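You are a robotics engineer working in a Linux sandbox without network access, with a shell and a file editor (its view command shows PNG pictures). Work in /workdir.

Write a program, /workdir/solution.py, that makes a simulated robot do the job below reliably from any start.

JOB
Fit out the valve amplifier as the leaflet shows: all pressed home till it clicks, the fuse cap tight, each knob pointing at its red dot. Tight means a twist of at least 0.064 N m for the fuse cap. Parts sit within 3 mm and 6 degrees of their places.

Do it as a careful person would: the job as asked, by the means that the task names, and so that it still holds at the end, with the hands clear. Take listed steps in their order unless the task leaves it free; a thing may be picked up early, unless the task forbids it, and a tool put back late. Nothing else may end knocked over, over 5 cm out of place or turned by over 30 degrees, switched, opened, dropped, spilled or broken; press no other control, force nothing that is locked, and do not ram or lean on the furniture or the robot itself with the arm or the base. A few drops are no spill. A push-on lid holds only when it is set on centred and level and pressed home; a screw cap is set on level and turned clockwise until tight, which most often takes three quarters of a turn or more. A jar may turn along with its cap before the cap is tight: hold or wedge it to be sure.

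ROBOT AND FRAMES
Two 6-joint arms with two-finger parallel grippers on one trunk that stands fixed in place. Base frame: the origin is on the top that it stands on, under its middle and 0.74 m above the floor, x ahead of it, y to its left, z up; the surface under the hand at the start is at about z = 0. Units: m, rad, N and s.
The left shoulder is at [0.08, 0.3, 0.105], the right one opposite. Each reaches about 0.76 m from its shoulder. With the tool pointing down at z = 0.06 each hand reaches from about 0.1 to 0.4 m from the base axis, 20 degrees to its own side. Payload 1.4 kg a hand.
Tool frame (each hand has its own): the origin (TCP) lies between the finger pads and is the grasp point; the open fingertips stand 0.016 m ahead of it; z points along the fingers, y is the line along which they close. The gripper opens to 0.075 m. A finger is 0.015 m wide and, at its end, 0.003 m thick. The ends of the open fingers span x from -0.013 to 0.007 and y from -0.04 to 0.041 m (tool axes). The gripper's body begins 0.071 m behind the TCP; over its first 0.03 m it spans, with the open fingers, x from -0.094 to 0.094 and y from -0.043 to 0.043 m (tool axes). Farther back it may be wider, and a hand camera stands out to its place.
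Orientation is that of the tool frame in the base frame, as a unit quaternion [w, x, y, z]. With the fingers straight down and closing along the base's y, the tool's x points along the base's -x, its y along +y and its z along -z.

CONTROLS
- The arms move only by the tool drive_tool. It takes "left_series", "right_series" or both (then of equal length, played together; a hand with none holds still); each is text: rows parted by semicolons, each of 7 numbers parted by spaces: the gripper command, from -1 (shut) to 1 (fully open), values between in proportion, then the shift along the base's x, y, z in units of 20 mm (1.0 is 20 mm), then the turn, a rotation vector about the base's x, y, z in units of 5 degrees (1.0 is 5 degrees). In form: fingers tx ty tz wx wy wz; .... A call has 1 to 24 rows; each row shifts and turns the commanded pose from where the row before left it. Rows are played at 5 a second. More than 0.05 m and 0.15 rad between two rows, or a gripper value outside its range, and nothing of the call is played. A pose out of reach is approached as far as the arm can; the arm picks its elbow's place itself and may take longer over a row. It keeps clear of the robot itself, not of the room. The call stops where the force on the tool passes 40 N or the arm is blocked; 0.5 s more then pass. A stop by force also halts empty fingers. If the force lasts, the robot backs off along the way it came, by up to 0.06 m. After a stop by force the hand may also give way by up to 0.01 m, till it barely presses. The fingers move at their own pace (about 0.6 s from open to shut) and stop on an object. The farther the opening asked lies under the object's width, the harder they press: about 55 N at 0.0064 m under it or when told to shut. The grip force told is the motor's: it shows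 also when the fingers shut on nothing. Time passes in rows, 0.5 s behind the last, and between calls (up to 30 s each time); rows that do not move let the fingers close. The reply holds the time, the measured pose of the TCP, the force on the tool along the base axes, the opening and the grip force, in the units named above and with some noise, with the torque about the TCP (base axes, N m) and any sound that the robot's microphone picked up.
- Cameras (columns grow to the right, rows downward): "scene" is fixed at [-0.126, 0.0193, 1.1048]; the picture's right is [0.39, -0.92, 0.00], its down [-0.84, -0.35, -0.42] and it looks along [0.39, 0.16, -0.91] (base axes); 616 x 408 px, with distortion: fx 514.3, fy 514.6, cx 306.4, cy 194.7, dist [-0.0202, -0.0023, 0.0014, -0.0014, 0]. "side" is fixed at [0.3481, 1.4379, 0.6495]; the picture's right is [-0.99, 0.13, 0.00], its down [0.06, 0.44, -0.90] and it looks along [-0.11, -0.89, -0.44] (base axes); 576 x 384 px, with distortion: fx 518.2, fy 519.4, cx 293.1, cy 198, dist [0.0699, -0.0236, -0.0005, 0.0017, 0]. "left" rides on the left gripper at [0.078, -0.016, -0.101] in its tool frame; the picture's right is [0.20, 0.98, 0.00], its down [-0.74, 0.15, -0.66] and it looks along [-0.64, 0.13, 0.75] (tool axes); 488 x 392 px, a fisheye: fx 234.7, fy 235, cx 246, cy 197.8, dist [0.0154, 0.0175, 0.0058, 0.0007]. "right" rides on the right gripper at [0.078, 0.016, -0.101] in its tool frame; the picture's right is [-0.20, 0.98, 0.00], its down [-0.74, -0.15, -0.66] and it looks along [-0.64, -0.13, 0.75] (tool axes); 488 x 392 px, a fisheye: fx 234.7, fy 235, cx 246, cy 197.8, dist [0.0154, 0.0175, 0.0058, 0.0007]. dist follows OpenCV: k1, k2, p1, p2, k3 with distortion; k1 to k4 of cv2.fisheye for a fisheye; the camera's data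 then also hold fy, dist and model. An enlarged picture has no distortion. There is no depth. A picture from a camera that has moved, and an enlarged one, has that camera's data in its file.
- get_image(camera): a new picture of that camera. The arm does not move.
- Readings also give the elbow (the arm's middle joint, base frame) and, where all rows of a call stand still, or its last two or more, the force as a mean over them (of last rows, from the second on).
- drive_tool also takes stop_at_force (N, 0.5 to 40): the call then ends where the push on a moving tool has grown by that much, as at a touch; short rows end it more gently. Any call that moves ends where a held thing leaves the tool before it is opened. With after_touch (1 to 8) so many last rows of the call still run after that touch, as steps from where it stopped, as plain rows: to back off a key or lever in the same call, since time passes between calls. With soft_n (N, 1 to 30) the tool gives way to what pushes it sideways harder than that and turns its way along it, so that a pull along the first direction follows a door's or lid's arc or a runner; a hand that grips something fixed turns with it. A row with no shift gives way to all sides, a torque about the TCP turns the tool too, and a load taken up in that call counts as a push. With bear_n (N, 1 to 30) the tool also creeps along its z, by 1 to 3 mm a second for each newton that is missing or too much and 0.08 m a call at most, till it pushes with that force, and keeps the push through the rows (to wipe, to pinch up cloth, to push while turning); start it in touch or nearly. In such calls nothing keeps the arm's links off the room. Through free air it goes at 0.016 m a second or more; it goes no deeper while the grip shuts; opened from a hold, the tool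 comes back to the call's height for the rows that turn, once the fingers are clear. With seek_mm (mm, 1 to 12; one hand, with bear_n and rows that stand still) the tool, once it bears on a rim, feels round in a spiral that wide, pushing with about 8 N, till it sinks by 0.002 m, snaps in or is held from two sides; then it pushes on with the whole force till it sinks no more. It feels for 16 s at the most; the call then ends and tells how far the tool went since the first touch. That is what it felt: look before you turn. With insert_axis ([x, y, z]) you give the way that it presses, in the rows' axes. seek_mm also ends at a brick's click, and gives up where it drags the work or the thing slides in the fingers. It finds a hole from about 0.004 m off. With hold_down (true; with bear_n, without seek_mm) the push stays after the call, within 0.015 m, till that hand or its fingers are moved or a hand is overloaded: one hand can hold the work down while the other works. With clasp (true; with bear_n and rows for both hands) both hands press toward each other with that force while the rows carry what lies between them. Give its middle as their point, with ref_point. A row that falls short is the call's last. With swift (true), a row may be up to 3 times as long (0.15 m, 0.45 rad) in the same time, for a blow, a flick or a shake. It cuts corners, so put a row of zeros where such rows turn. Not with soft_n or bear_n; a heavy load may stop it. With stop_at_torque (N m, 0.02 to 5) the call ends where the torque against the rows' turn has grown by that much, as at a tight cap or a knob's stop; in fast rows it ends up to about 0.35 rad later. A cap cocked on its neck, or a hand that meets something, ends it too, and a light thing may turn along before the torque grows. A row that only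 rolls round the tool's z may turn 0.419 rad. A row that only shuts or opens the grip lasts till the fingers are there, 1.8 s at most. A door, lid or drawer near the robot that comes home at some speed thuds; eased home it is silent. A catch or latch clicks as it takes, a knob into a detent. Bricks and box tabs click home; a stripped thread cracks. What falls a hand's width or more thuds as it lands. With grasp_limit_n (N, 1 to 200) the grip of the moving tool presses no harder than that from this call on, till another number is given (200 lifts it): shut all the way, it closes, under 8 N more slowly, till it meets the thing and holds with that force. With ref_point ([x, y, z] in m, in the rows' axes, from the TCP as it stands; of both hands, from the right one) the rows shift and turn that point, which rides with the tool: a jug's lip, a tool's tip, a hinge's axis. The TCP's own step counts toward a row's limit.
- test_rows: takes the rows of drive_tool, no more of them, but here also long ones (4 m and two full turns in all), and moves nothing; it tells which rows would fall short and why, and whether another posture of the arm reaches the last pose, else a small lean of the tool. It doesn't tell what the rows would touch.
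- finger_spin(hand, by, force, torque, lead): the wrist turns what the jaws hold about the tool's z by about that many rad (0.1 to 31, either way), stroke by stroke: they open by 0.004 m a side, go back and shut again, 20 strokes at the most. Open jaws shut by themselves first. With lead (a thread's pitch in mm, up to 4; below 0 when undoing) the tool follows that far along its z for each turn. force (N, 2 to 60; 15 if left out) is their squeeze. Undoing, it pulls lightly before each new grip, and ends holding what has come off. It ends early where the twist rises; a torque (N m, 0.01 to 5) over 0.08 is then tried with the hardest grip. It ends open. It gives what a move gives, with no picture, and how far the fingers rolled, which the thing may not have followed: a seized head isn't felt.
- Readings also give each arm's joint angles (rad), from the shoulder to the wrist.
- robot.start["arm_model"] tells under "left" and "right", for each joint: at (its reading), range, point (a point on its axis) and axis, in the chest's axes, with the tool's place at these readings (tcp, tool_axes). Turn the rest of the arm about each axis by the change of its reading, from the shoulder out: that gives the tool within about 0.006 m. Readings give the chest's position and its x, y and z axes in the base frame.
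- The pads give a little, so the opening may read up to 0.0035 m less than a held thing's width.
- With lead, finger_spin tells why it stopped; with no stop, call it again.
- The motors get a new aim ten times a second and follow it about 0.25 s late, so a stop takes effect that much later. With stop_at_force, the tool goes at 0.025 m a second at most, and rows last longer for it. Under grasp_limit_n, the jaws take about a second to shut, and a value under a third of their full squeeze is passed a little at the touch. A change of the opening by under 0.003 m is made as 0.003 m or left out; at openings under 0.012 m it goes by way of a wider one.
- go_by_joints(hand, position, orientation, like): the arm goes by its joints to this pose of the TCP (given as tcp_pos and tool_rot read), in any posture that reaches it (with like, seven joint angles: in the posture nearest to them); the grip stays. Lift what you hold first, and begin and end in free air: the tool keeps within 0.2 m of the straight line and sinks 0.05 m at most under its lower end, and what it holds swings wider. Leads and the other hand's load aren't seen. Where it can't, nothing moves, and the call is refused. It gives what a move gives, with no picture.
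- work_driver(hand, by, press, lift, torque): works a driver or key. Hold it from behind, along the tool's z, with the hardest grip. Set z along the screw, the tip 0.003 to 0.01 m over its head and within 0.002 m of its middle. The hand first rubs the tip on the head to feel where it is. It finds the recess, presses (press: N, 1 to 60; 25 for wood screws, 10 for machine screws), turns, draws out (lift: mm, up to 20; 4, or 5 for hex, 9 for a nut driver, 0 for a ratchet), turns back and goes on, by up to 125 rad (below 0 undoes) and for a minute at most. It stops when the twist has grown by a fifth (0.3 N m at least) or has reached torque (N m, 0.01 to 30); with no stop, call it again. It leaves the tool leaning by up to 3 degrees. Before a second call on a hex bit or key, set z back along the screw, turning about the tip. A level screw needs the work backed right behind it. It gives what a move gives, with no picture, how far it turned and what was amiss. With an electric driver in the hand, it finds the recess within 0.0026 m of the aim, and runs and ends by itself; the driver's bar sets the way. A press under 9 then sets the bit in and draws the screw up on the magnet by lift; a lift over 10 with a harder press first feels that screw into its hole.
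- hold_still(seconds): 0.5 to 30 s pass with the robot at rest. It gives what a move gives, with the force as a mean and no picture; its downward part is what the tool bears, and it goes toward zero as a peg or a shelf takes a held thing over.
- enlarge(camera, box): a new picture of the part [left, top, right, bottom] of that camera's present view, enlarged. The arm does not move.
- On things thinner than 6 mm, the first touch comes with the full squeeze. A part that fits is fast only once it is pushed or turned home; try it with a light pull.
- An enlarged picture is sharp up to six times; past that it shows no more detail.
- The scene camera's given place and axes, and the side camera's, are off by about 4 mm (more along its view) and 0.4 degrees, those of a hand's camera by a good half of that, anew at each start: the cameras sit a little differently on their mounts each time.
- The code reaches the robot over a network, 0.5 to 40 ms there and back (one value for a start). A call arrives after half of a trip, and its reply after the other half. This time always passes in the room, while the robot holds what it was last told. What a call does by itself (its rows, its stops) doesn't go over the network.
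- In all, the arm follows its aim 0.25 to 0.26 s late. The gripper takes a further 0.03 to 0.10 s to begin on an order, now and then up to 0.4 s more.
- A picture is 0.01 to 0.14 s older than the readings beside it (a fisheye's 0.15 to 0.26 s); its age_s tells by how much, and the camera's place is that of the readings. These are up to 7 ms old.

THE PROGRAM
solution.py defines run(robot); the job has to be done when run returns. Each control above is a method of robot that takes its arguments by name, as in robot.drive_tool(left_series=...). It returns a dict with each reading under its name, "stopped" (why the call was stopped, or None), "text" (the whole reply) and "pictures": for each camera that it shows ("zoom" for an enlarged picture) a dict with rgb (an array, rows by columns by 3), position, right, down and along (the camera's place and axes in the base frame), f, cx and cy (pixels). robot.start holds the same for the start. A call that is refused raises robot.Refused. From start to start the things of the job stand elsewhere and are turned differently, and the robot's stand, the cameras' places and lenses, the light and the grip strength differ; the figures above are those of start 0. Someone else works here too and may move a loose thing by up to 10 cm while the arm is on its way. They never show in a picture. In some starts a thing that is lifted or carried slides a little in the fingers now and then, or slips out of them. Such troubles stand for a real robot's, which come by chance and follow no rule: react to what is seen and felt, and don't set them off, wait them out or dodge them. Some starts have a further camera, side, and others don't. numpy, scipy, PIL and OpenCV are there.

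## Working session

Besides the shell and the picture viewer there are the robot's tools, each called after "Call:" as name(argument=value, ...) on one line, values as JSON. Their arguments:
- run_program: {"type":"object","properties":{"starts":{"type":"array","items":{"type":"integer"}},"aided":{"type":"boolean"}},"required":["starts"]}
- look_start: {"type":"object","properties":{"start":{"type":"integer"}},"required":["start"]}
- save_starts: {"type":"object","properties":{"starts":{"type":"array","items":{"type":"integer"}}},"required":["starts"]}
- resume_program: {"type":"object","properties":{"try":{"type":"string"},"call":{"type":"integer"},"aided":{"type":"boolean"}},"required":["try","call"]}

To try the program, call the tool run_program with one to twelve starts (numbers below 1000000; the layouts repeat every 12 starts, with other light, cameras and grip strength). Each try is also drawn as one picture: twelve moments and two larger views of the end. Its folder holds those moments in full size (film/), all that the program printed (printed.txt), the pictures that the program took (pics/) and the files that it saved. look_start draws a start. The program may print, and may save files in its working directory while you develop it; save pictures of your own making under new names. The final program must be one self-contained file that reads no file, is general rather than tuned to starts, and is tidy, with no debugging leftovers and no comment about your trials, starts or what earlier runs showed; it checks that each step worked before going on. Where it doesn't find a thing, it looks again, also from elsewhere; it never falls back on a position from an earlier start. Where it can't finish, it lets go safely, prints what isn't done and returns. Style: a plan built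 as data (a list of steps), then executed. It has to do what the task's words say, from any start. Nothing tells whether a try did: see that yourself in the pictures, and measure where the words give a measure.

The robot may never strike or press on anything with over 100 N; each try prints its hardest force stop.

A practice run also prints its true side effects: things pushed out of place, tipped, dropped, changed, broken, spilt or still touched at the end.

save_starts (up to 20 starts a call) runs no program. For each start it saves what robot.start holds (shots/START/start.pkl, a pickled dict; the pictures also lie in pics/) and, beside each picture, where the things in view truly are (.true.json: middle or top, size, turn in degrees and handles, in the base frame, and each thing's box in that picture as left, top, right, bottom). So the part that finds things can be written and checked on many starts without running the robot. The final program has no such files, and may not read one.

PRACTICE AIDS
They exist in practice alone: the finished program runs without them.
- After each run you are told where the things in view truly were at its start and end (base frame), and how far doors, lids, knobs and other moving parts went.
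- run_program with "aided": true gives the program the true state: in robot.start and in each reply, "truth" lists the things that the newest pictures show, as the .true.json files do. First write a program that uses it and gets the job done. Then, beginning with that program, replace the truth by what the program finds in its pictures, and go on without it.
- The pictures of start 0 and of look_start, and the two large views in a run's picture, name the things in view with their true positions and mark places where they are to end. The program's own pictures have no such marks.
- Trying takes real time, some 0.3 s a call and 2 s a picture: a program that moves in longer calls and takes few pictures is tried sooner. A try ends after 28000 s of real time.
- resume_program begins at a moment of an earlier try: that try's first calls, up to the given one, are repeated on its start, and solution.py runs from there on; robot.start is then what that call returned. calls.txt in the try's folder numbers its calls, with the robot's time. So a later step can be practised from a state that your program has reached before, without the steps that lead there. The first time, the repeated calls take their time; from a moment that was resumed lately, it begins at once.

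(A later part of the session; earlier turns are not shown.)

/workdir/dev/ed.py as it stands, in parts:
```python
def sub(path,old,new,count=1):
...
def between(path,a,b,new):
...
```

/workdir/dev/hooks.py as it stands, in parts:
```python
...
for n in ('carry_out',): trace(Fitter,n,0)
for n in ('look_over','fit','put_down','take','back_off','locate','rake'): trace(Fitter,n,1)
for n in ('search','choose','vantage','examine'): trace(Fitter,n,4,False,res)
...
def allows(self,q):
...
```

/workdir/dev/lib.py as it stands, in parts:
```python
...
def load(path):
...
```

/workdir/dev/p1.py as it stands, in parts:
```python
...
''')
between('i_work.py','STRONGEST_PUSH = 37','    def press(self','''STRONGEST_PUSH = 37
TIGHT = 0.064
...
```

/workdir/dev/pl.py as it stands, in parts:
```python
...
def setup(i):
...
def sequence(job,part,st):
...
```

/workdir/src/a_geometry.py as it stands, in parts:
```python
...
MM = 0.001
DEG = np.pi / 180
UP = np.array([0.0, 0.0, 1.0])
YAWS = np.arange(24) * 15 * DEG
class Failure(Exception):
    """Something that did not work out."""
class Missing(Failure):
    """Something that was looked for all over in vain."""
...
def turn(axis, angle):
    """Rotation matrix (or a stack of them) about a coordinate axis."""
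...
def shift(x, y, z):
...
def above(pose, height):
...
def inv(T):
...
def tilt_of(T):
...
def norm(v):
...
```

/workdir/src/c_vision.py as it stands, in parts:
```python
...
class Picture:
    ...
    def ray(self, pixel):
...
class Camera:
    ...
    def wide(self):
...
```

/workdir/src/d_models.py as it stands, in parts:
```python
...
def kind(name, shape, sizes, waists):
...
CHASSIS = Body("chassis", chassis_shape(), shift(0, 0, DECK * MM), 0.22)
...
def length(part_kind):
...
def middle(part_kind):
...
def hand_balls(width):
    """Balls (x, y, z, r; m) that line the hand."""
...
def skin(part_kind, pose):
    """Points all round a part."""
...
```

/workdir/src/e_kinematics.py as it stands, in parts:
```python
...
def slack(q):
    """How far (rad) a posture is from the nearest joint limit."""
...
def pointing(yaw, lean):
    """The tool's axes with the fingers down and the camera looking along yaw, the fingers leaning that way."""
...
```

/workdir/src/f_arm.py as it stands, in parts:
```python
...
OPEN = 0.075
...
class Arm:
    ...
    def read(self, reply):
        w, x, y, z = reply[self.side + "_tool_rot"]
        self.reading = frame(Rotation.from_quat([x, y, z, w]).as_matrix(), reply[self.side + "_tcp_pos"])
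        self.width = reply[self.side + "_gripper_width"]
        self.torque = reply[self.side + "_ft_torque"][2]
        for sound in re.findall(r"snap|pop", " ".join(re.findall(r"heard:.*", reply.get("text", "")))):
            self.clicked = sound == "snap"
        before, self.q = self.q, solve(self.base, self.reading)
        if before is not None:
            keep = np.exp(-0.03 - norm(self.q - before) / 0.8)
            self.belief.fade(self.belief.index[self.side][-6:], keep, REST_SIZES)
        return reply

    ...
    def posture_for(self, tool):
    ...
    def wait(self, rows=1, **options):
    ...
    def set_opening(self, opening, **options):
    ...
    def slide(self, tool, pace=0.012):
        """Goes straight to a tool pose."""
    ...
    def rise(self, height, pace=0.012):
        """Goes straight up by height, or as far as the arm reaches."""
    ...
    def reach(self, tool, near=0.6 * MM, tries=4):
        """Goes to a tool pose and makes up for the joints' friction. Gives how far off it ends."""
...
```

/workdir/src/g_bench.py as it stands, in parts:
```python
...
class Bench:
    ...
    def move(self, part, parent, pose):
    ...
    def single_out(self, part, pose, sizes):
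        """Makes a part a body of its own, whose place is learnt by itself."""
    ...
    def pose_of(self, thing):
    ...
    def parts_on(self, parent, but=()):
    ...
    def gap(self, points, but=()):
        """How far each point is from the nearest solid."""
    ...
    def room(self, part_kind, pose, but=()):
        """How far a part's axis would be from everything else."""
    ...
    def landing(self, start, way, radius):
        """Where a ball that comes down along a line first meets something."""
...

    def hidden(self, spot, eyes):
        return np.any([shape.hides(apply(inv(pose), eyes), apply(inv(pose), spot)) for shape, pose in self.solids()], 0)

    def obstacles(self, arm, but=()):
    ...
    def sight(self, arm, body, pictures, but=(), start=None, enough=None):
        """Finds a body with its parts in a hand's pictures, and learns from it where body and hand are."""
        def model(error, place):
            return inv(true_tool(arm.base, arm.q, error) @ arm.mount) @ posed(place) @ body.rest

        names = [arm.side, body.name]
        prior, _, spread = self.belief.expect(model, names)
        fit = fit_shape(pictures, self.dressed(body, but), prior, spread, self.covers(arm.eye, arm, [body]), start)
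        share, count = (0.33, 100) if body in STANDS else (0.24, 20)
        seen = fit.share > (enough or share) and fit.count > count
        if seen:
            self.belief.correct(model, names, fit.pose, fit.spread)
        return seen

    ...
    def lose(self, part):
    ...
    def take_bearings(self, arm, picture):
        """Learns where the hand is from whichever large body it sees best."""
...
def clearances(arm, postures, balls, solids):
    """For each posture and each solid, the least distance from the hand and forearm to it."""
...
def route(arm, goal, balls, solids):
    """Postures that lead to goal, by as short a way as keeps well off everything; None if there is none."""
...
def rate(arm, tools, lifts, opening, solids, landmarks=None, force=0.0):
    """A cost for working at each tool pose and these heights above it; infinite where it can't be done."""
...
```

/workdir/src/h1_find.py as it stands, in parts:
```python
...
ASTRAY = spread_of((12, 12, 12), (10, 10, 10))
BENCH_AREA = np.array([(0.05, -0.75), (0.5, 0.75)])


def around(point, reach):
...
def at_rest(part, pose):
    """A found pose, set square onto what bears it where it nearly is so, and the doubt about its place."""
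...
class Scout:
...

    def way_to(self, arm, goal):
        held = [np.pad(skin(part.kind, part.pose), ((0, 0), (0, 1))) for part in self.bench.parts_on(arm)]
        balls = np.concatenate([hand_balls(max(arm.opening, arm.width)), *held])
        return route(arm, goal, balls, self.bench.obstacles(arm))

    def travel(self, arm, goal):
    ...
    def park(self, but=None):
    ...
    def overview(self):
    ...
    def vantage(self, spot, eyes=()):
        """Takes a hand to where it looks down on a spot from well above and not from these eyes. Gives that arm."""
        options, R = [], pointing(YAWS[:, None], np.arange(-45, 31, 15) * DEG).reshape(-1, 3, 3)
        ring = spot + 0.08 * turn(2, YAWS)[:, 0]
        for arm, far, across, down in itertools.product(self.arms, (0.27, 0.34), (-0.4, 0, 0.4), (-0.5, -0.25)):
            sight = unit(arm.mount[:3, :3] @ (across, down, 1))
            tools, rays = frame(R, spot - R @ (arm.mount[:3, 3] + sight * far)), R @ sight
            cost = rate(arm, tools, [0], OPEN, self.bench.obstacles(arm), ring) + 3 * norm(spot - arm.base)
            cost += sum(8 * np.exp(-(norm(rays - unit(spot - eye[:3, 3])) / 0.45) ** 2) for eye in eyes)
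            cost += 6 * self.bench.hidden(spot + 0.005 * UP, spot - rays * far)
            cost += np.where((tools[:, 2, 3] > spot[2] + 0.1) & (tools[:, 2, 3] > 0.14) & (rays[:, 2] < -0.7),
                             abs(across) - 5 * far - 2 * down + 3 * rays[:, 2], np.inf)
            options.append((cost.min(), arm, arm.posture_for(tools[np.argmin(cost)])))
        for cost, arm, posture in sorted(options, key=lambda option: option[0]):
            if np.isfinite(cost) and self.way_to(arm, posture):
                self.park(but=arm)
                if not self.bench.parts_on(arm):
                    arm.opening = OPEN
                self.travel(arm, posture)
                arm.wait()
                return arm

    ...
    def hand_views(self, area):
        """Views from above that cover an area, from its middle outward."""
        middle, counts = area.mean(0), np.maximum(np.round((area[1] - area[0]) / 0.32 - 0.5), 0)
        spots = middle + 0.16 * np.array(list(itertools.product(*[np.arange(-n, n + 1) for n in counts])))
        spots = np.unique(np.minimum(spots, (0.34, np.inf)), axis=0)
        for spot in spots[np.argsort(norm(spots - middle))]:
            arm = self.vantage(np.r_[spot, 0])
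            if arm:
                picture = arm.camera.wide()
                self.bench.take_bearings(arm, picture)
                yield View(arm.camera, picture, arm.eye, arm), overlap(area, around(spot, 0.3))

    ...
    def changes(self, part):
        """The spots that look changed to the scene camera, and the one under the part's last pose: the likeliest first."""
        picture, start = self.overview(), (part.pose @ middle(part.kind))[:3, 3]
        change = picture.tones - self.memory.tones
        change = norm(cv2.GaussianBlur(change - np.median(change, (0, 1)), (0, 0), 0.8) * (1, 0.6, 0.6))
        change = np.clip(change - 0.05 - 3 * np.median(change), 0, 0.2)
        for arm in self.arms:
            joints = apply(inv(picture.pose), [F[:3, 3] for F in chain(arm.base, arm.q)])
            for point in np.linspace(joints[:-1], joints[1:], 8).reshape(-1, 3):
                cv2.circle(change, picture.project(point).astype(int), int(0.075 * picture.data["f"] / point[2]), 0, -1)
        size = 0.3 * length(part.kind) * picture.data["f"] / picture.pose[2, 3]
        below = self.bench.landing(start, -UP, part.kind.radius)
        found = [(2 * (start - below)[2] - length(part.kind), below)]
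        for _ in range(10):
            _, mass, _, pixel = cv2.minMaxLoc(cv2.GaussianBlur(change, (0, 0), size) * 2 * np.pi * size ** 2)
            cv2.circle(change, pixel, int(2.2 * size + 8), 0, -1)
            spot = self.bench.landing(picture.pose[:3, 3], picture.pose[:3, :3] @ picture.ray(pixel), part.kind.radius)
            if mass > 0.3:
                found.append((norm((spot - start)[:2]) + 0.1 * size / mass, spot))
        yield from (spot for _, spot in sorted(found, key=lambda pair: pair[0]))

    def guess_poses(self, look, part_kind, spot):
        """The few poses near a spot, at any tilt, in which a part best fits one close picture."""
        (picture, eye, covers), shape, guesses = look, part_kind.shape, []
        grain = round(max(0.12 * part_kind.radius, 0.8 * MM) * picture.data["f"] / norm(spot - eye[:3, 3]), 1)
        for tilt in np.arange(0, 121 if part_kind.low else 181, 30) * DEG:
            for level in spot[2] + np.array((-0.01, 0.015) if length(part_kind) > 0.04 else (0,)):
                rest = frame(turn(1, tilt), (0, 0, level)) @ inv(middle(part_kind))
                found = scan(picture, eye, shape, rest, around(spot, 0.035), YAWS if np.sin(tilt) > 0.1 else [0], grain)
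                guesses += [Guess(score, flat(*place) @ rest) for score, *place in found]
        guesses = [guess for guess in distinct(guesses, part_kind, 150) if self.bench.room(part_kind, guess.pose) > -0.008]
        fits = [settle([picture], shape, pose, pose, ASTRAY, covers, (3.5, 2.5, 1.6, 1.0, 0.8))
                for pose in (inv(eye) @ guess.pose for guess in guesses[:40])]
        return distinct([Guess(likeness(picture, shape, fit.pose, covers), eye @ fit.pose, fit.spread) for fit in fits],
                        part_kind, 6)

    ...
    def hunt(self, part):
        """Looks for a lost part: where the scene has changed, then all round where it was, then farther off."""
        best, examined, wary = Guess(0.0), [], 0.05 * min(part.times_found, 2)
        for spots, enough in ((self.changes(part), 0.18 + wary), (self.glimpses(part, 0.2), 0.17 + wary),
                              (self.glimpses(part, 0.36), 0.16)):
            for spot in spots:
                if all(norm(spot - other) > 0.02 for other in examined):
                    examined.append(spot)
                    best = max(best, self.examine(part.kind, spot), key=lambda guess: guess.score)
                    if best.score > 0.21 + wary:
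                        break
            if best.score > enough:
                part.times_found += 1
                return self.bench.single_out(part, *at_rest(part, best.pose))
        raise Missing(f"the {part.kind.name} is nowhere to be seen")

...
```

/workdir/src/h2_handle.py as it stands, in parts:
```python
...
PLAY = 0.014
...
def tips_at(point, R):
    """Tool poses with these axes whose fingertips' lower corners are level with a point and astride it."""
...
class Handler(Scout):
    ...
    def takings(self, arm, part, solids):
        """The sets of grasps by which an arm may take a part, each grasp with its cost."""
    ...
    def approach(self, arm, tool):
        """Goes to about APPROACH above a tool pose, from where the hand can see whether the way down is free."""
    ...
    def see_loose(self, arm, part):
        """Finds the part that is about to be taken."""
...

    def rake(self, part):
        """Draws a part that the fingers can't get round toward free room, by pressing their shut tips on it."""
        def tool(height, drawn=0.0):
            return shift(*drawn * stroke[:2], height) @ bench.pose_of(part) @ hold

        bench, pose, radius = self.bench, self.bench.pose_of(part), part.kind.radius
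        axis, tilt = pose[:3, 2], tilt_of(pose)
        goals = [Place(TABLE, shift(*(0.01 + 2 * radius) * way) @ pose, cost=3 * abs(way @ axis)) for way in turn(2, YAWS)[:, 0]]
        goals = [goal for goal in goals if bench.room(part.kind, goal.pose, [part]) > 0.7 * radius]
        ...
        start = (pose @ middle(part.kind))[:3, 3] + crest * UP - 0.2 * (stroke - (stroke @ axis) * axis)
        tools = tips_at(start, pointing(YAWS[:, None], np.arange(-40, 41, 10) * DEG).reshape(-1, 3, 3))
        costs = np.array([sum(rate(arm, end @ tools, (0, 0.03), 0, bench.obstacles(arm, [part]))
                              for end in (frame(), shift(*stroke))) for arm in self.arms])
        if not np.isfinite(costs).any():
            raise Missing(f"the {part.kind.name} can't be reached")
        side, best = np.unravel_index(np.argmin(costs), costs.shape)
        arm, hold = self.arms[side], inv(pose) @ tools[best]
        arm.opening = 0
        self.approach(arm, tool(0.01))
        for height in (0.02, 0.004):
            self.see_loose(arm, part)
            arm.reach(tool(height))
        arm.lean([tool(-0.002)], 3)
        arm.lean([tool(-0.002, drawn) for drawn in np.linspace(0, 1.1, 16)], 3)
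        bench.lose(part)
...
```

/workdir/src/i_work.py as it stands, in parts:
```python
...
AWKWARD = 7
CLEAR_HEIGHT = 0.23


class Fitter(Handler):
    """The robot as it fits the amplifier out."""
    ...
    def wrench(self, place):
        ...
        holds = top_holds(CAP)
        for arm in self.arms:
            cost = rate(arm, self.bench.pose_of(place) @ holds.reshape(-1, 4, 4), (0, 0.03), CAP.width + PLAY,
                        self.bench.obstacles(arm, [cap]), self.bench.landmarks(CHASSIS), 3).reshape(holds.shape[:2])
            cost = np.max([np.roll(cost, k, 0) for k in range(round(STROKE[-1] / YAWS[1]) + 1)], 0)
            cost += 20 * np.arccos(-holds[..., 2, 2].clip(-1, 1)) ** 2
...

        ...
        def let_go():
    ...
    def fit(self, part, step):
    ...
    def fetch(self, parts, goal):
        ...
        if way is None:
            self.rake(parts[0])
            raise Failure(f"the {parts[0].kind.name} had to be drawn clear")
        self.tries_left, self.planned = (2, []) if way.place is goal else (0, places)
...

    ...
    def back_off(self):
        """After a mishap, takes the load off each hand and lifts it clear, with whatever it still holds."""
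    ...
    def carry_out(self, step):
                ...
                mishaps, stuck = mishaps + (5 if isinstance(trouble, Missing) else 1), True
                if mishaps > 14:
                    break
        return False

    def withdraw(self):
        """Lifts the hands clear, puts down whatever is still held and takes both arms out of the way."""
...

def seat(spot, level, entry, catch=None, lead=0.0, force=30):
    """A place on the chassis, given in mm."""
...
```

```bash
cd /workdir; cp -r src /tmp/src_bak4; cat dev/ed.py; cat dev/pl3.py; sed -n 1,60p dev/pl.py; grep -n "landing" src/*.py dev/*.py | cut -c1-120
```

```text
def sub(path,old,new,count=1):
    path='/workdir/src/'+path
    s=open(path).read(); assert s.count(old)>=1,(path,old); open(path,'w').write(s.replace(old,new,count))
def between(path,a,b,new):
    path='/workdir/src/'+path
    s=open(path).read(); i=s.index(a); j=s.index(b,i+1) if b else len(s); open(path,'w').write(s[:i]+new+s[j:])
from pl import *
class Stop(Exception): pass
def appr(self,arm,tool): 
    f=sys._getframe(1).f_locals; raise Stop(arm,tool,f['stroke'],f['costs'].min())
Fitter.approach=appr
for i in map(int,sys.argv[1:]):
    job,part,st=setup(i); b=job.bench; t=time.time()
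    for _ in range(3):
        try: print(i,sequence(job,part,st),round(time.time()-t)); break
        except Stop as e:
            arm,tool,stroke,c=e.args; p=b.pose_of(part)
            print(i,'rake',arm.side,f'lean {180-tilt_of(tool)/DEG:.0f} cost {c:.1f} stroke',(stroke/MM).round(0),'axis',p[:3,2].round(2))
            b.lose(part); b.single_out(part,*at_rest(part,shift(*stroke/2)@p))
from dl import *
Fitter.choose=Fitter.best_way
def fake_take(self,way,places): self.way=way
Fitter.take=fake_take
D=drops(); R={}
for f in 'ab': R.update(pickle.load(open(f'/tmp/ey{f}.pkl','rb')))
def setup(i):
    r=D[i]; job=restore(r['views'][-1]['snap']); b=job.bench; part=b.parts[r['part']]
    job.memory=P(r['ref'][0]); job.belief.index.pop(f'{part.kind.name} {b.parts.index(part)}',None)
    for a in job.arms: a.q=a.parked.copy()
    for p in b.parts:
        if p is not part and p.parent not in STANDS and p.parent is not None and p.fitted: b.move(p,None,p.pose)
    b.single_out(part,*at_rest(part,R[i][1])); part.times_taken=1
    st=[s for s in PLAN if s.kind is part.kind and s.finish and not any(p.fitted and p.parent is CHASSIS and p.kind is s.kind and norm(p.pose[:3,3]-s.place.pose[:3,3])<0.01 for p in b.parts)][0]
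    return job,part,st
def sequence(job,part,st):
    b=job.bench; out=[]
    for _ in range(5):
        try: job.fetch([part],st.place)
        except Failure: out.append('NONE'); break
        w=job.way; g=b.pose_of(w.place); tool=b.pose_of(part)@w.grasp
        out.append(f"{w.arm.side[0]}{w.cost:.1f} L{180-tilt_of(tool)/DEG:.0f}/{180-tilt_of(g@w.setting)/DEG:.0f}{' tight' if w.play<0.008 else ''}{' end' if abs(w.grasp[2,1])>0.7 else ''} ->"+('GOAL' if w.place is st.place else f'{w.place.parent.name[:5]} t{tilt_of(g)/DEG:.0f}'+(f' {(g[:2,3]/MM).round(0)}' if w.place.parent is TABLE else '')))
        part.times_taken+=1
        if w.place is st.place: break
        if w.place.parent is TABLE:
            t=tilt_of(g); c=(g@middle(part.kind))[:3,3]
            g=flat(*c[:2],np.arctan2(g[1,2],g[0,2]))@tipped(part.kind,0 if t<45*DEG else 90*DEG); b.lose(part); part.pose=g; b.single_out(part,*at_rest(part,g))
        else: b.move(part,w.place.parent,w.place.pose)
    return ' | '.join(out)
if __name__=='__main__':
    for i in eval(sys.argv[1]):
        if i not in R or R[i][0]<0.17: continue
        t=time.time(); job,part,st=setup(i); p=job.bench.pose_of(part)
        print(i,part.kind.name[:9],f't{tilt_of(p)/DEG:.0f}',((p@middle(part.kind))[:3,3]/MM).round(0),sequence(job,part,st),f'{time.time()-t:.0f}s',flush=True)
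src/g_bench.py:78:    def landing(self, start, way, radius):
src/h1_find.py:239:        below = self.bench.landing(start, -UP, part.kind.radius)
src/h1_find.py:244:            spot = self.bench.landing(picture.pose[:3, 3], picture.pose[:3, :3] @ picture.ray(pixel),
dev/ch.py:4:def landing(b,start,way,radius):
dev/ch.py:22:        out.append((most,landing(job.bench,now.pose[:3,3],now.pose[:3,:3]@now.ray(pixel),0.8*k.radius),pixe
```

```bash
cd /workdir/dev; cat > /tmp/e1.py <<'E'
from ed import *
between('g_bench.py','    def landing(','    def hidden(','''    def footings(self, start, way, radius):
        """Where a ball could lie near the end of a downward line: the nearest such point on each level."""
        steps = np.concatenate([far * turn(2, YAWS[::2])[:, 0] for far in (0, 0.01, 0.02, 0.03)])
        lines = start + steps[:, None] + np.outer((np.arange(0.131, -0.004, -0.002) - start[2]) / way[2], way)
        ends = lines[np.arange(len(steps)), np.argmax(self.gap(lines, self.parts) < 0, 1)]
        found = []
        for end in ends[(self.gap(ends + radius * UP) > 0.5 * radius) & (ends[:, 2] < 0.12)]:
            if all(abs(end[2] - other[2]) > 0.015 for other in found):
                found.append(end)
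        return [end + radius * UP for end in found]

''')
sub('g_bench.py','''        seen = fit.share > (enough or share) and fit.count > count
''','''        seen = fit.share * np.sqrt(min(fit.count / count, 1)) > (enough or share)
''')
between('h1_find.py','        below = self.bench.landing(','    def guess_poses(','''        found = [(2 * (start - spot)[2] - length(part.kind), spot) for spot in self.bench.footings(start, -UP, radius)]
        for _ in range(10):
            _, mass, _, pixel = cv2.minMaxLoc(cv2.GaussianBlur(change, (0, 0), size) * 2 * np.pi * size ** 2)
            cv2.circle(change, pixel, int(2.2 * size + 8), 0, -1)
            spots = self.bench.footings(picture.pose[:3, 3], picture.pose[:3, :3] @ picture.ray(pixel), radius)
            found += [(norm((spot - start)[:2]) + 0.1 * size / mass + 0.02 * rank, spot)
                      for rank, spot in enumerate(spots) if mass > 0.3 and spot[0] > NEAR_EDGE]
        yield from (spot for _, spot in sorted(found, key=lambda pair: pair[0]))

''')
sub('h1_find.py','''        picture, start = self.overview(), (part.pose @ middle(part.kind))[:3, 3]
''','''        picture, start, radius = self.overview(), (part.pose @ middle(part.kind))[:3, 3], part.kind.radius
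''')
sub('h1_find.py','''BENCH_AREA = np.array([(0.05, -0.75), (0.5, 0.75)])
''','''BENCH_AREA = np.array([(0.05, -0.75), (0.5, 0.75)])
NEAR_EDGE = -0.1
''')
sub('h1_find.py','''        for spot in spots[np.argsort(norm(spots - middle))]:''','''        for spot in spots[np.argsort(norm(spots - middle))]:''')
sub('h1_find.py','np.unique(np.minimum(spots, (0.34, np.inf)), axis=0)','np.unique(spots.clip((0.05, -0.7), (0.34, 0.7)), axis=0)')
sub('h1_find.py','if np.isfinite(cost) and self.way_to(arm, posture):','if np.isfinite(cost) and self.way_to(arm, posture) and arm.allows(posture):')
sub('h1_find.py','norm(spot - other) > 0.02 for other in examined','norm(spot - other) > 0.015 for other in examined')
between('h2_handle.py','    def rake(',None,'''    def strokes(self, arm, part, way):
        """The strokes by which an arm's shut fingertips may push a part along a direction, as (cost, tool, length)."""
        bench, pose, radius = self.bench, self.bench.pose_of(part), part.kind.radius
        centre, points, others = (pose @ middle(part.kind))[:3, 3], skin(part.kind, pose), bench.obstacles(arm, [part])
        lengths = list(itertools.takewhile(lambda far: bench.room(part.kind, shift(*far * way) @ pose, [part]) > 0.7 * radius,
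                                           np.arange(1, 11) * 0.015))
        behind = np.r_[centre[:2], max(points[:, 2].min() + 0.004, centre[2] - 0.008)] + (((points - centre) @ way).min() - 0.012) * way
        R = pointing(YAWS[:, None], np.arange(-30, 31, 15) * DEG).reshape(-1, 3, 3)
        tools = np.concatenate([tips_at(behind + side * np.cross(UP, way), R) for side in (0, -0.5 * radius, 0.5 * radius)])
        costs = rate(arm, tools, (0, 0.02, 0.05), 0, bench.obstacles(arm)) if lengths else [np.inf]
        for far in lengths:
            good = np.flatnonzero(np.isfinite(costs))
            if len(good):
                costs[good] = np.maximum(costs[good], rate(arm, shift(*(far + 0.008) * way) @ tools[good], (0, 0.03), 0, others))
                yield costs.min() + 30 * far, tools[np.argmin(costs)], far

    def sweep(self, part):
        """Pushes a part that the fingers can't get round to where they can."""
        def tool(height):
            return above(bench.pose_of(part) @ hold, height)

        bench, best = self.bench, (np.inf,)
        start, pose = part.pose, bench.pose_of(part)
        for way, arm in itertools.product((bench.pose(CHASSIS)[:3, :3] @ turn(2, YAWS))[:, :, 0], self.arms):
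            for cost, first, far in self.strokes(arm, part, way):
                if cost < best[0]:
                    part.pose = start @ inv(pose) @ shift(*far * way) @ pose
                    cost += min(found.cost.min(initial=np.inf) for taker in self.arms
                                for found in self.takings(taker, part, bench.obstacles(taker, [part])))
                    part.pose = start
                    best = min(best, (cost, arm, inv(pose) @ first, (far + 0.008) * way), key=lambda option: option[0])
        if not np.isfinite(best[0]):
            raise Missing(f"the {part.kind.name} can't be reached")
        _, arm, hold, stroke = best
        arm.opening = OPEN
        self.approach(arm, tool(0.04))
        self.see_loose(arm, part)
        arm.set_opening(0)
        for height in (0.05, 0.025):
            arm.reach(tool(height))
            bench.take_bearings(arm, arm.camera.wide())
        arm.slide(tool(0), pace=0.004)
        arm.slide(shift(*stroke) @ tool(0), pace=0.004)
        bench.move(part, None, shift(*stroke) @ bench.pose_of(part))
        part.times_found = 0


''')
sub('i_work.py','''            self.rake(parts[0])
            raise Failure(f"the {parts[0].kind.name} had to be drawn clear")''','''            self.sweep(parts[0])
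            raise Failure(f"the {parts[0].kind.name} had to be pushed clear")''')
E
python /tmp/e1.py; sed -i "s/'locate','rake'/'locate','sweep'/" hooks.py; cat dl.py; cat lib.py | head -40
```

```text
from lib import *
def P(d): return Picture({**d,'rgb':cv2.imdecode(d['jpg'],1)})
def restore(snap):
    job=Fitter(Fake()); b=job.bench
    job.belief.mean,job.belief.spread,job.belief.index=snap['belief'][0].copy(),snap['belief'][1].copy(),dict(snap['belief'][2])
    for a,s in zip(job.arms,snap['arms']): a.__dict__.update(s)
    named={x.name:x for x in (TABLE,CHASSIS,BOARD,BLOCK,LEAFLET)}
    b.bodies=[named.get(n) or Body(n,Shape(),r,None) for n,r in snap['bodies']]
    named={x.name:x for x in b.bodies}; named.update({a.side:a for a in job.arms}); named[None]=None
    for p,(n,pose,f) in zip(b.parts,snap['parts']): p.parent,p.pose,p.fitted=named[n],pose,f
    return job
def drops(*dirs):
    out=[]
    for d in dirs or sorted(glob.glob('/workdir/runs/*/drops.pkl')):
        d=d if d.endswith('.pkl') else d+'/drops.pkl'
        for r in pickle.load(open(d,'rb')): r['run']=d.split('/')[-2]; r['kind']=STOCK[r['part']][0]; out.append(r)
    return out
import os; os.environ["OMP_NUM_THREADS"]=os.environ["OPENBLAS_NUM_THREADS"]="1"
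import glob,pickle,sys,time
for f in sorted(glob.glob('/workdir/src/[a-y]*.py')): exec(compile(open(f).read(),f,'exec'))
from mont import mont
np.set_printoptions(precision=4,suppress=True,linewidth=170)
def draw(pic,items,scale=1,gain=1.0):
    im=cv2.resize(np.clip(pic.rgb*float(gain),0,255).astype(np.uint8),None,fx=scale,fy=scale,interpolation=cv2.INTER_CUBIC)
    for k,(shape,pose,covers) in enumerate(items):
        e=visible_edges(pic,shape,pose,covers)
        for u,v in (e.pixels+0.5)*scale-0.5: cv2.circle(im,(int(u*8),int(v*8)),6,[(0,255,255),(255,0,255),(255,255,0),(0,255,0)][k%4],-1,cv2.LINE_AA,3)
    return im
def mkshape(d):
    s=Shape(); s.__dict__.update(d); return s
def load(path):
    L=pickle.load(open(path,'rb'))
    for l in L:
        l['P']=lambda l=l:[Picture({**p,'rgb':cv2.imdecode(p['jpg'],1)}) for p in l['pics']]
        l['S']=mkshape(l['shape']); l['C']=[(mkshape(c),p,m) for c,p,m in l['covers']]; l['fit']=Fit(*l['fit'])
    return L
def tw(T): d=twist(T); return f'{(d[:3]/MM).round(1)} {(d[3:]/DEG).round(1)}'
def data(path):
    D=pickle.load(open(path,'rb'))
    for d in D: d['P']=lambda d=d:Picture({**d['pic'],'rgb':cv2.imdecode(d['pic']['jpg'],1)})
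    return D
cv2.setNumThreads(1)
LAY={0:((.293,.282,-83),(.245,.55,-90),(.286,-.048,-59),(.137,.647,35),(.556,.133,-84)),1:((.251,.059,0),(.245,.35,-90),(.29,-.169,-71),(.116,.435,-5),(.56,-.07,-86)),
2:((.302,.084,-99),(.245,.35,-90),(.241,-.215,-96),None,(.554,-.063,-96)),3:((.269,.071,82),(.25,.347,-96),(.245,-.25,-104),(.17,.448,-20),(.557,-.059,-90)),
4:((.277,.288,-83),(.195,.55,-90),(.271,-.025,-90),(.06,.631,170),(.527,.141,-92)),5:((.252,.278,-90),(.245,.55,-90),(.256,-.03,-85),(.107,.595,-10),(.534,.087,-92)),
6:((.245,.277,-80),(.245,.55,-90),(.243,-.035,-93),(.118,.65,146),(.533,.176,-103)),7:((.24,.085,79),(.245,.35,-90),(.283,-.254,-87),(.161,.449,162),(.53,-.107,-97)),
8:((.247,.021,-166),(.259,.349,-87),(.324,-.249,-88),None,(.551,-.039,-89)),9:((.291,-.221,-74),(.245,.05,-90),(.267,-.551,-110),(.125,.148,47),(.566,-.413,-95)),
10:((.286,.32,85),(.251,.598,-89),(.313,-.003,-88),(.11,.678,99),(.548,.144,-84)),11:((.248,.069,3),(.245,.35,-90),(.25,-.173,-61),(.123,.43,41),(.562,-.068,-86))}
class Fake:
    def __init__(s): s.start=pickle.load(open('/workdir/shots/0/start.pkl','rb'))
def fake_job(k):
    job=Fitter(Fake()); L=LAY[k]
    for a in job.arms: a.q=np.array([2.2*a.sign,-0.05,1.25,1.45,0,0])
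    for body,p in zip((CHASSIS,BLOCK,BOARD,None,LEAFLET),L):
        if body: job.bench.add(body,np.r_[p[:2],p[2]*DEG],(MM,MM,DEG))
    if not job.bench.parts:
        for kd,body,*p in STOCK: job.bench.parts.append(Part(kd,body,shift(*np.array(p)*MM)))Traceback (most recent call last):
  File "/tmp/e1.py", line 1, in <module>
    from ed import *
ModuleNotFoundError: No module named 'ed'
```

```bash
cd /workdir/dev; python - <<'E'
s=open('/tmp/e1.py').read()
s=s.replace('''        arm.opening = OPEN
        self.approach(arm, tool(0.04))
        self.see_loose(arm, part)
        arm.set_opening(0)
        for height in (0.05, 0.025):
            arm.reach(tool(height))
            bench.take_bearings(arm, arm.camera.wide())
''','''        arm.opening = 0
        self.approach(arm, tool(0.04))
        for height in (0.06, 0.03):
            arm.wait()
            bench.take_bearings(arm, arm.camera.wide())
            arm.reach(tool(height))
''')
open('/tmp/e1.py','w').write(s)
E
PYTHONPATH=. python /tmp/e1.py; cat > pl3.py <<'E'
from pl import *
class Stop(Exception): pass
def appr(self,arm,tool): 
    f=sys._getframe(1).f_locals; raise Stop(arm,tool,f['stroke'],f['best'][0])
Fitter.approach=appr
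for i in map(int,sys.argv[1:]):
    job,part,st=setup(i); b=job.bench; t=time.time()
    for _ in range(3):
        try: print(i,sequence(job,part,st),round(time.time()-t),flush=True); break
        except Stop as e:
            arm,tool,stroke,c=e.args; p=b.pose_of(part)
            print(i,'sweep',arm.side,f'lean {180-tilt_of(tool)/DEG:.0f} cost {c:.1f} stroke',(stroke/MM).round(0),'axis',p[:3,2].round(2),round(time.time()-t),flush=True)
            b.lose(part); b.single_out(part,*at_rest(part,shift(*stroke)@p))
E
nproc; (for r in "range(0,70,4)" "range(1,70,4)" "range(2,70,4)" "range(3,70,4)"; do :; done); cat > /tmp/p0.py <<'E'
from pl import *
def nosweep(self,part): raise Missing('x')
Fitter.sweep=nosweep
for i in eval(sys.argv[1]):
    if i not in R or R[i][0]<0.17: continue
    job,part,st=setup(i); p=job.bench.pose_of(part)
    if part.kind.low<0:
        ok=min(f.cost.min(initial=np.inf) for a in job.arms for f in job.takings(a,part,job.bench.obstacles(a,[part])))
        print(i,part.kind.name[:9],f't{tilt_of(p)/DEG:.0f}',((p@middle(part.kind))[:3,3]/MM).round(0),round(ok,1),flush=True)
E
PYTHONPATH=. python /tmp/p0.py "range(70)"
```

```text
2Traceback (most recent call last):
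  File "/tmp/p0.py", line 1, in <module>
    from pl import *
  File "/workdir/dev/pl.py", line 1, in <module>
    from dl import *
  File "/workdir/dev/dl.py", line 1, in <module>
    from lib import *
  File "/workdir/dev/lib.py", line 3, in <module>
    for f in sorted(glob.glob('/workdir/src/[a-y]*.py')): exec(compile(open(f).read(),f,'exec'))
                                                          ~~~~^^^^^^^^^^^^^^^^^^^^^^^^^^^^^^^^^^
  File "/workdir/src/a_geometry.py", line 5, in <module>
    import cv2
ModuleNotFoundError: No module named 'cv2'
```

```bash
cd /workdir/dev; grep -c "def sweep\|def footings" ../src/*.py | tr '\n' ' '; cp /tmp/p0.py p0.py; time python p0.py "range(70)"
```

```text
../src/a_geometry.py:0 ../src/b_shape.py:0 ../src/c_vision.py:0 ../src/d_models.py:0 ../src/e_kinematics.py:0 ../src/f_arm.py:0 ../src/g_bench.py:1 ../src/h1_find.py:0 ../src/h2_handle.py:1 ../src/i_work.py:0 0 rectifier t95 [319. 255.  76.] 2.3
7 rectifier t0 [297. 249. 103.] 0.7
8 output va t91 [328. 226.  73.] 11.6
9 output va t88 [263. 280.  33.] inf
14 rectifier t88 [245. 200.  17.] 5.9
15 output va t91 [116. 435.  17.] 5.2
16 preamp va t91 [247.  74.  66.] 3.4
17 preamp va t90 [338. 266.  10.] 3.1
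24 preamp va t92 [491. 165.  10.] inf
25 preamp va t89 [323. 163.  66.] 6.4
30 output va t92 [ 61. 636.  15.] 3.2
31 preamp va t91 [252. 402.  66.] 9.8
32 preamp va t90 [212. 536.  29.] 3.1
40 rectifier t87 [131. 132.  17.] inf
41 output va t92 [161. 449.  15.] 4.4
42 preamp va t89 [419.  73.   9.] 3.5
43 preamp va t90 [321. 257.  11.] inf
51 output va t92 [234. 252.  16.] 4.3
52 output va t92 [431. 215.  15.] 3.7
53 preamp va t89 [267. 222.   9.] 3.2
54 preamp va t89 [545. 223.  13.] 8.0
61 preamp va t90 [177.  61.  30.] 3.0
62 preamp va t0 [222. -54.  29.] 3.9
real	0m10.888s
user	0m10.027s
sys	0m0.669s
```

```bash
cd /workdir/dev; (python pl3.py 9 24 > /tmp/o1 2>&1 &) ; time python pl3.py 40 43; sleep 5; cat /tmp/o1
```

```text
40 sweep right lean 15 cost 21.3 stroke [-3. 53.  0.] axis [0.02 1.   0.05] 57
40 l24.6 L18/7 tight ->table t90 [435. 351.] | l3.8 L30/60 ->valve t0 | l0.7 L20/20 ->GOAL 92
43 sweep left lean 15 cost 13.6 stroke [ 67. -13.   0.] axis [ 1.   -0.05 -0.01] 28
43 l13.5 L0/0 ->table t90 [400. 293.] | l6.9 L35/55 ->valve t0 | l1.7 L10/10 ->GOAL 52
9 sweep left lean 15 cost 12.6 stroke [83.  9.  0.] axis [-0.99  0.14  0.04] 53
9 l16.3 L47/43 tight ->valve t0 | l1.1 L20/20 ->GOAL 54
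24 sweep left lean 0 cost 18.1 stroke [23.  3.  0.] axis [ 0.95  0.3  -0.03] 24
24 l21.8 L15/2 tight ->table t90 [435. 293.] | l7.7 L35/55 ->valve t0 | l2.2 L20/20 ->GOAL 47
real	2m25.204s
user	2m13.024s
sys	0m11.526s
```

```bash
cd /workdir/dev; cat ../src/a_geometry.py
```

```text
import itertools
import re
from collections import namedtuple

import cv2
import numpy as np
from scipy.spatial import ConvexHull
from scipy.spatial.transform import Rotation

MM = 0.001
DEG = np.pi / 180
UP = np.array([0.0, 0.0, 1.0])
YAWS = np.arange(24) * 15 * DEG


class Failure(Exception):
    """Something that did not work out."""


class Missing(Failure):
    """Something that was looked for all over in vain."""


# ---------------------------------------------------------------- geometry

def turn(axis, angle):
    """Rotation matrix (or a stack of them) about a coordinate axis."""
    c, s = np.cos(angle), np.sin(angle)
    i, j = (axis + 1) % 3, (axis + 2) % 3
    R = np.zeros(np.shape(angle) + (3, 3))
    R[..., axis, axis] = 1
    R[..., i, i], R[..., j, j], R[..., j, i], R[..., i, j] = c, c, s, -s
    return R


def frame(R=np.eye(3), p=(0, 0, 0)):
    T = np.zeros(np.broadcast_shapes(np.shape(R)[:-2], np.shape(p)[:-1]) + (4, 4))
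    T[..., :3, :3], T[..., :3, 3], T[..., 3, 3] = R, p, 1
    return T


def shift(x, y, z):
    return frame(p=(x, y, z))


def above(pose, height):
    return frame(p=np.multiply.outer(height, UP)) @ pose


def flat(x, y, yaw, z=0.0):
    return frame(turn(2, yaw), (x, y, z))


def inv(T):
    return frame(T[:3, :3].T, -T[:3, :3].T @ T[:3, 3])


def apply(T, points):
    return np.asarray(points) @ T[:3, :3].T + T[:3, 3]


def rotvec(R):
    return Rotation.from_matrix(R).as_rotvec()


def rotmat(v):
    return Rotation.from_rotvec(v).as_matrix()


def nudge(d):
    """The small motion (shift, rotation vector) as a frame."""
    return frame(rotmat(d[3:6]), d[:3])


def posed(place):
    """The frame at x, y and yaw, which may be followed by z and two small tilts."""
    x, y, yaw, z, *tilts = np.pad(place, (0, 6 - len(place)))
    return flat(x, y, yaw, z) @ nudge(np.r_[0, 0, 0, tilts, 0])


def twist(T):
    return np.r_[T[:3, 3], rotvec(T[:3, :3])]


def yaw_of(T):
    return np.arctan2(T[1, 0], T[0, 0])


def tilt_of(T):
    return np.arccos(np.clip(T[2, 2], -1, 1))


def place_of(T):
    return np.r_[T[:2, 3], yaw_of(T)]


def wrap(angle):
    return (angle + np.pi) % (2 * np.pi) - np.pi


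def norm(v):
    return np.linalg.norm(v, axis=-1)


def unit(v):
    return v / (norm(v)[..., None] + 1e-12)


def swing(a, b):
    """The least rotation that takes direction a to direction b."""
    axis = np.cross(a, b)
    return rotmat(unit(axis) * np.arctan2(norm(axis), a @ b))


def spread_of(millimetres, degrees):
    return np.diag(np.r_[np.array(millimetres) * MM, np.array(degrees) * DEG] ** 2)


def carry_spread(T):
    """Maps a small motion given in frame T to the same motion in T's parent."""
    R, A = T[:3, :3], np.zeros((6, 6))
    A[:3, :3] = A[3:, 3:] = R
    A[:3, 3:] = np.cross(T[:3, 3], R.T).T
    return A
```

```bash
cd /workdir/dev; cat > e_tmp.py <<'E'
from ed import *
sub('h2_handle.py','costs.min() + 30 * far','costs.min() + 15 * far')
sub('h2_handle.py','''        bench.move(part, None, shift(*stroke) @ bench.pose_of(part))
        part.times_found = 0
''','''        bench.move(part, None, shift(*stroke) @ bench.pose_of(part))
        part.times_found = 0
        arm.rise(0.08)
''')
sub('i_work.py','''            self.sweep(parts[0])
            raise Failure(f"the {parts[0].kind.name} had to be pushed clear")''','''            return self.sweep(parts[0])''')
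sub('f_arm.py','''        self.width = reply[self.side + "_gripper_width"]
''','''        self.width, self.time = reply[self.side + "_gripper_width"], reply["time"]
''')
sub('i_work.py','''        for arm in self.arms:
            arm.shunned.clear()
        for _ in range(60):
''','''        deadline = self.clock() + PATIENCE
        for arm in self.arms:
            arm.shunned.clear()
        while mishaps < 15 and self.clock() < deadline:
''')
sub('i_work.py','''                if mishaps > 14:
                    break
''','')
sub('i_work.py','CLEAR_HEIGHT = 0.23\n','CLEAR_HEIGHT = 0.23\nPATIENCE = 4000\n')
sub('h1_find.py','''    def way_to(self, arm, goal):
        held = [np.pad(skin(part.kind, part.pose), ((0, 0), (0, 1))) for part in self.bench.parts_on(arm)]
        balls = np.concatenate([hand_balls(max(arm.opening, arm.width)), *held])
        return route(arm, goal, balls, self.bench.obstacles(arm))
''','''    def clock(self):
        return max(arm.time for arm in self.arms)

    def outline(self, arm):
        """Balls that line a hand and what it holds."""
        held = [np.pad(skin(part.kind, part.pose), ((0, 0), (0, 1))) for part in self.bench.parts_on(arm)]
        return np.concatenate([hand_balls(max(arm.opening, arm.width)), *held])

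    def way_to(self, arm, goal):
        return route(arm, goal, self.outline(arm), self.bench.obstacles(arm))
''')
between('i_work.py','    def withdraw(','def seat(','''    def let_go(self, part):
        """Lowers a held part as far as there is room under it and lets go of it there."""
        arm = part.parent
        tools = above(arm.tool, -np.arange(0, 0.4, 0.003))
        postures = arm.posture_for(tools)
        free = np.minimum(clearances(arm, postures, self.outline(arm), self.bench.obstacles(arm)).min(1), slack(postures)) > 0
        arm.slide(tools[np.argmin(np.r_[free[1:], False])], pace=0.005)
        arm.set_opening(arm.width + PLAY)
        self.bench.lose(part)
        arm.rise(0.1)

    def withdraw(self):
        """Lifts the hands clear, puts down whatever is still held and takes both arms out of the way."""
        for get_rid in (self.put_down, self.put_down, self.let_go, self.let_go):
            try:
                self.back_off()
                for part in [part for part in self.bench.parts if part.parent in self.arms]:
                    get_rid(part)
                return self.park()
            except (Failure, self.robot.Refused) as trouble:
                print(trouble)


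''')
E
python e_tmp.py; python - <<'E'
import pickle
print(pickle.load(open('/workdir/shots/0/start.pkl','rb'))['time'])
E
cat >> hooks.py <<'E'
_clock=Fitter.clock
Fitter.clock=lambda self: _clock(self)+1e6*(time.process_time()-T0>2200)
E
cd ..; ./mk.sh; cd dev; timeout 500 python f6.py 0 | tail -20 | cut -c1-200
```

```text
0.0
0 prea l2.7 L30|prea l2.1 L10|valv l3.0 L30|valv l2.5 L30|fuse l4.4 L0|fuse l2.9 L30|screw l4.5 L10|pilo l6.8 L0|knob l4.0 L0|knob l4.0 L0|knob l5.2 L30 6
```

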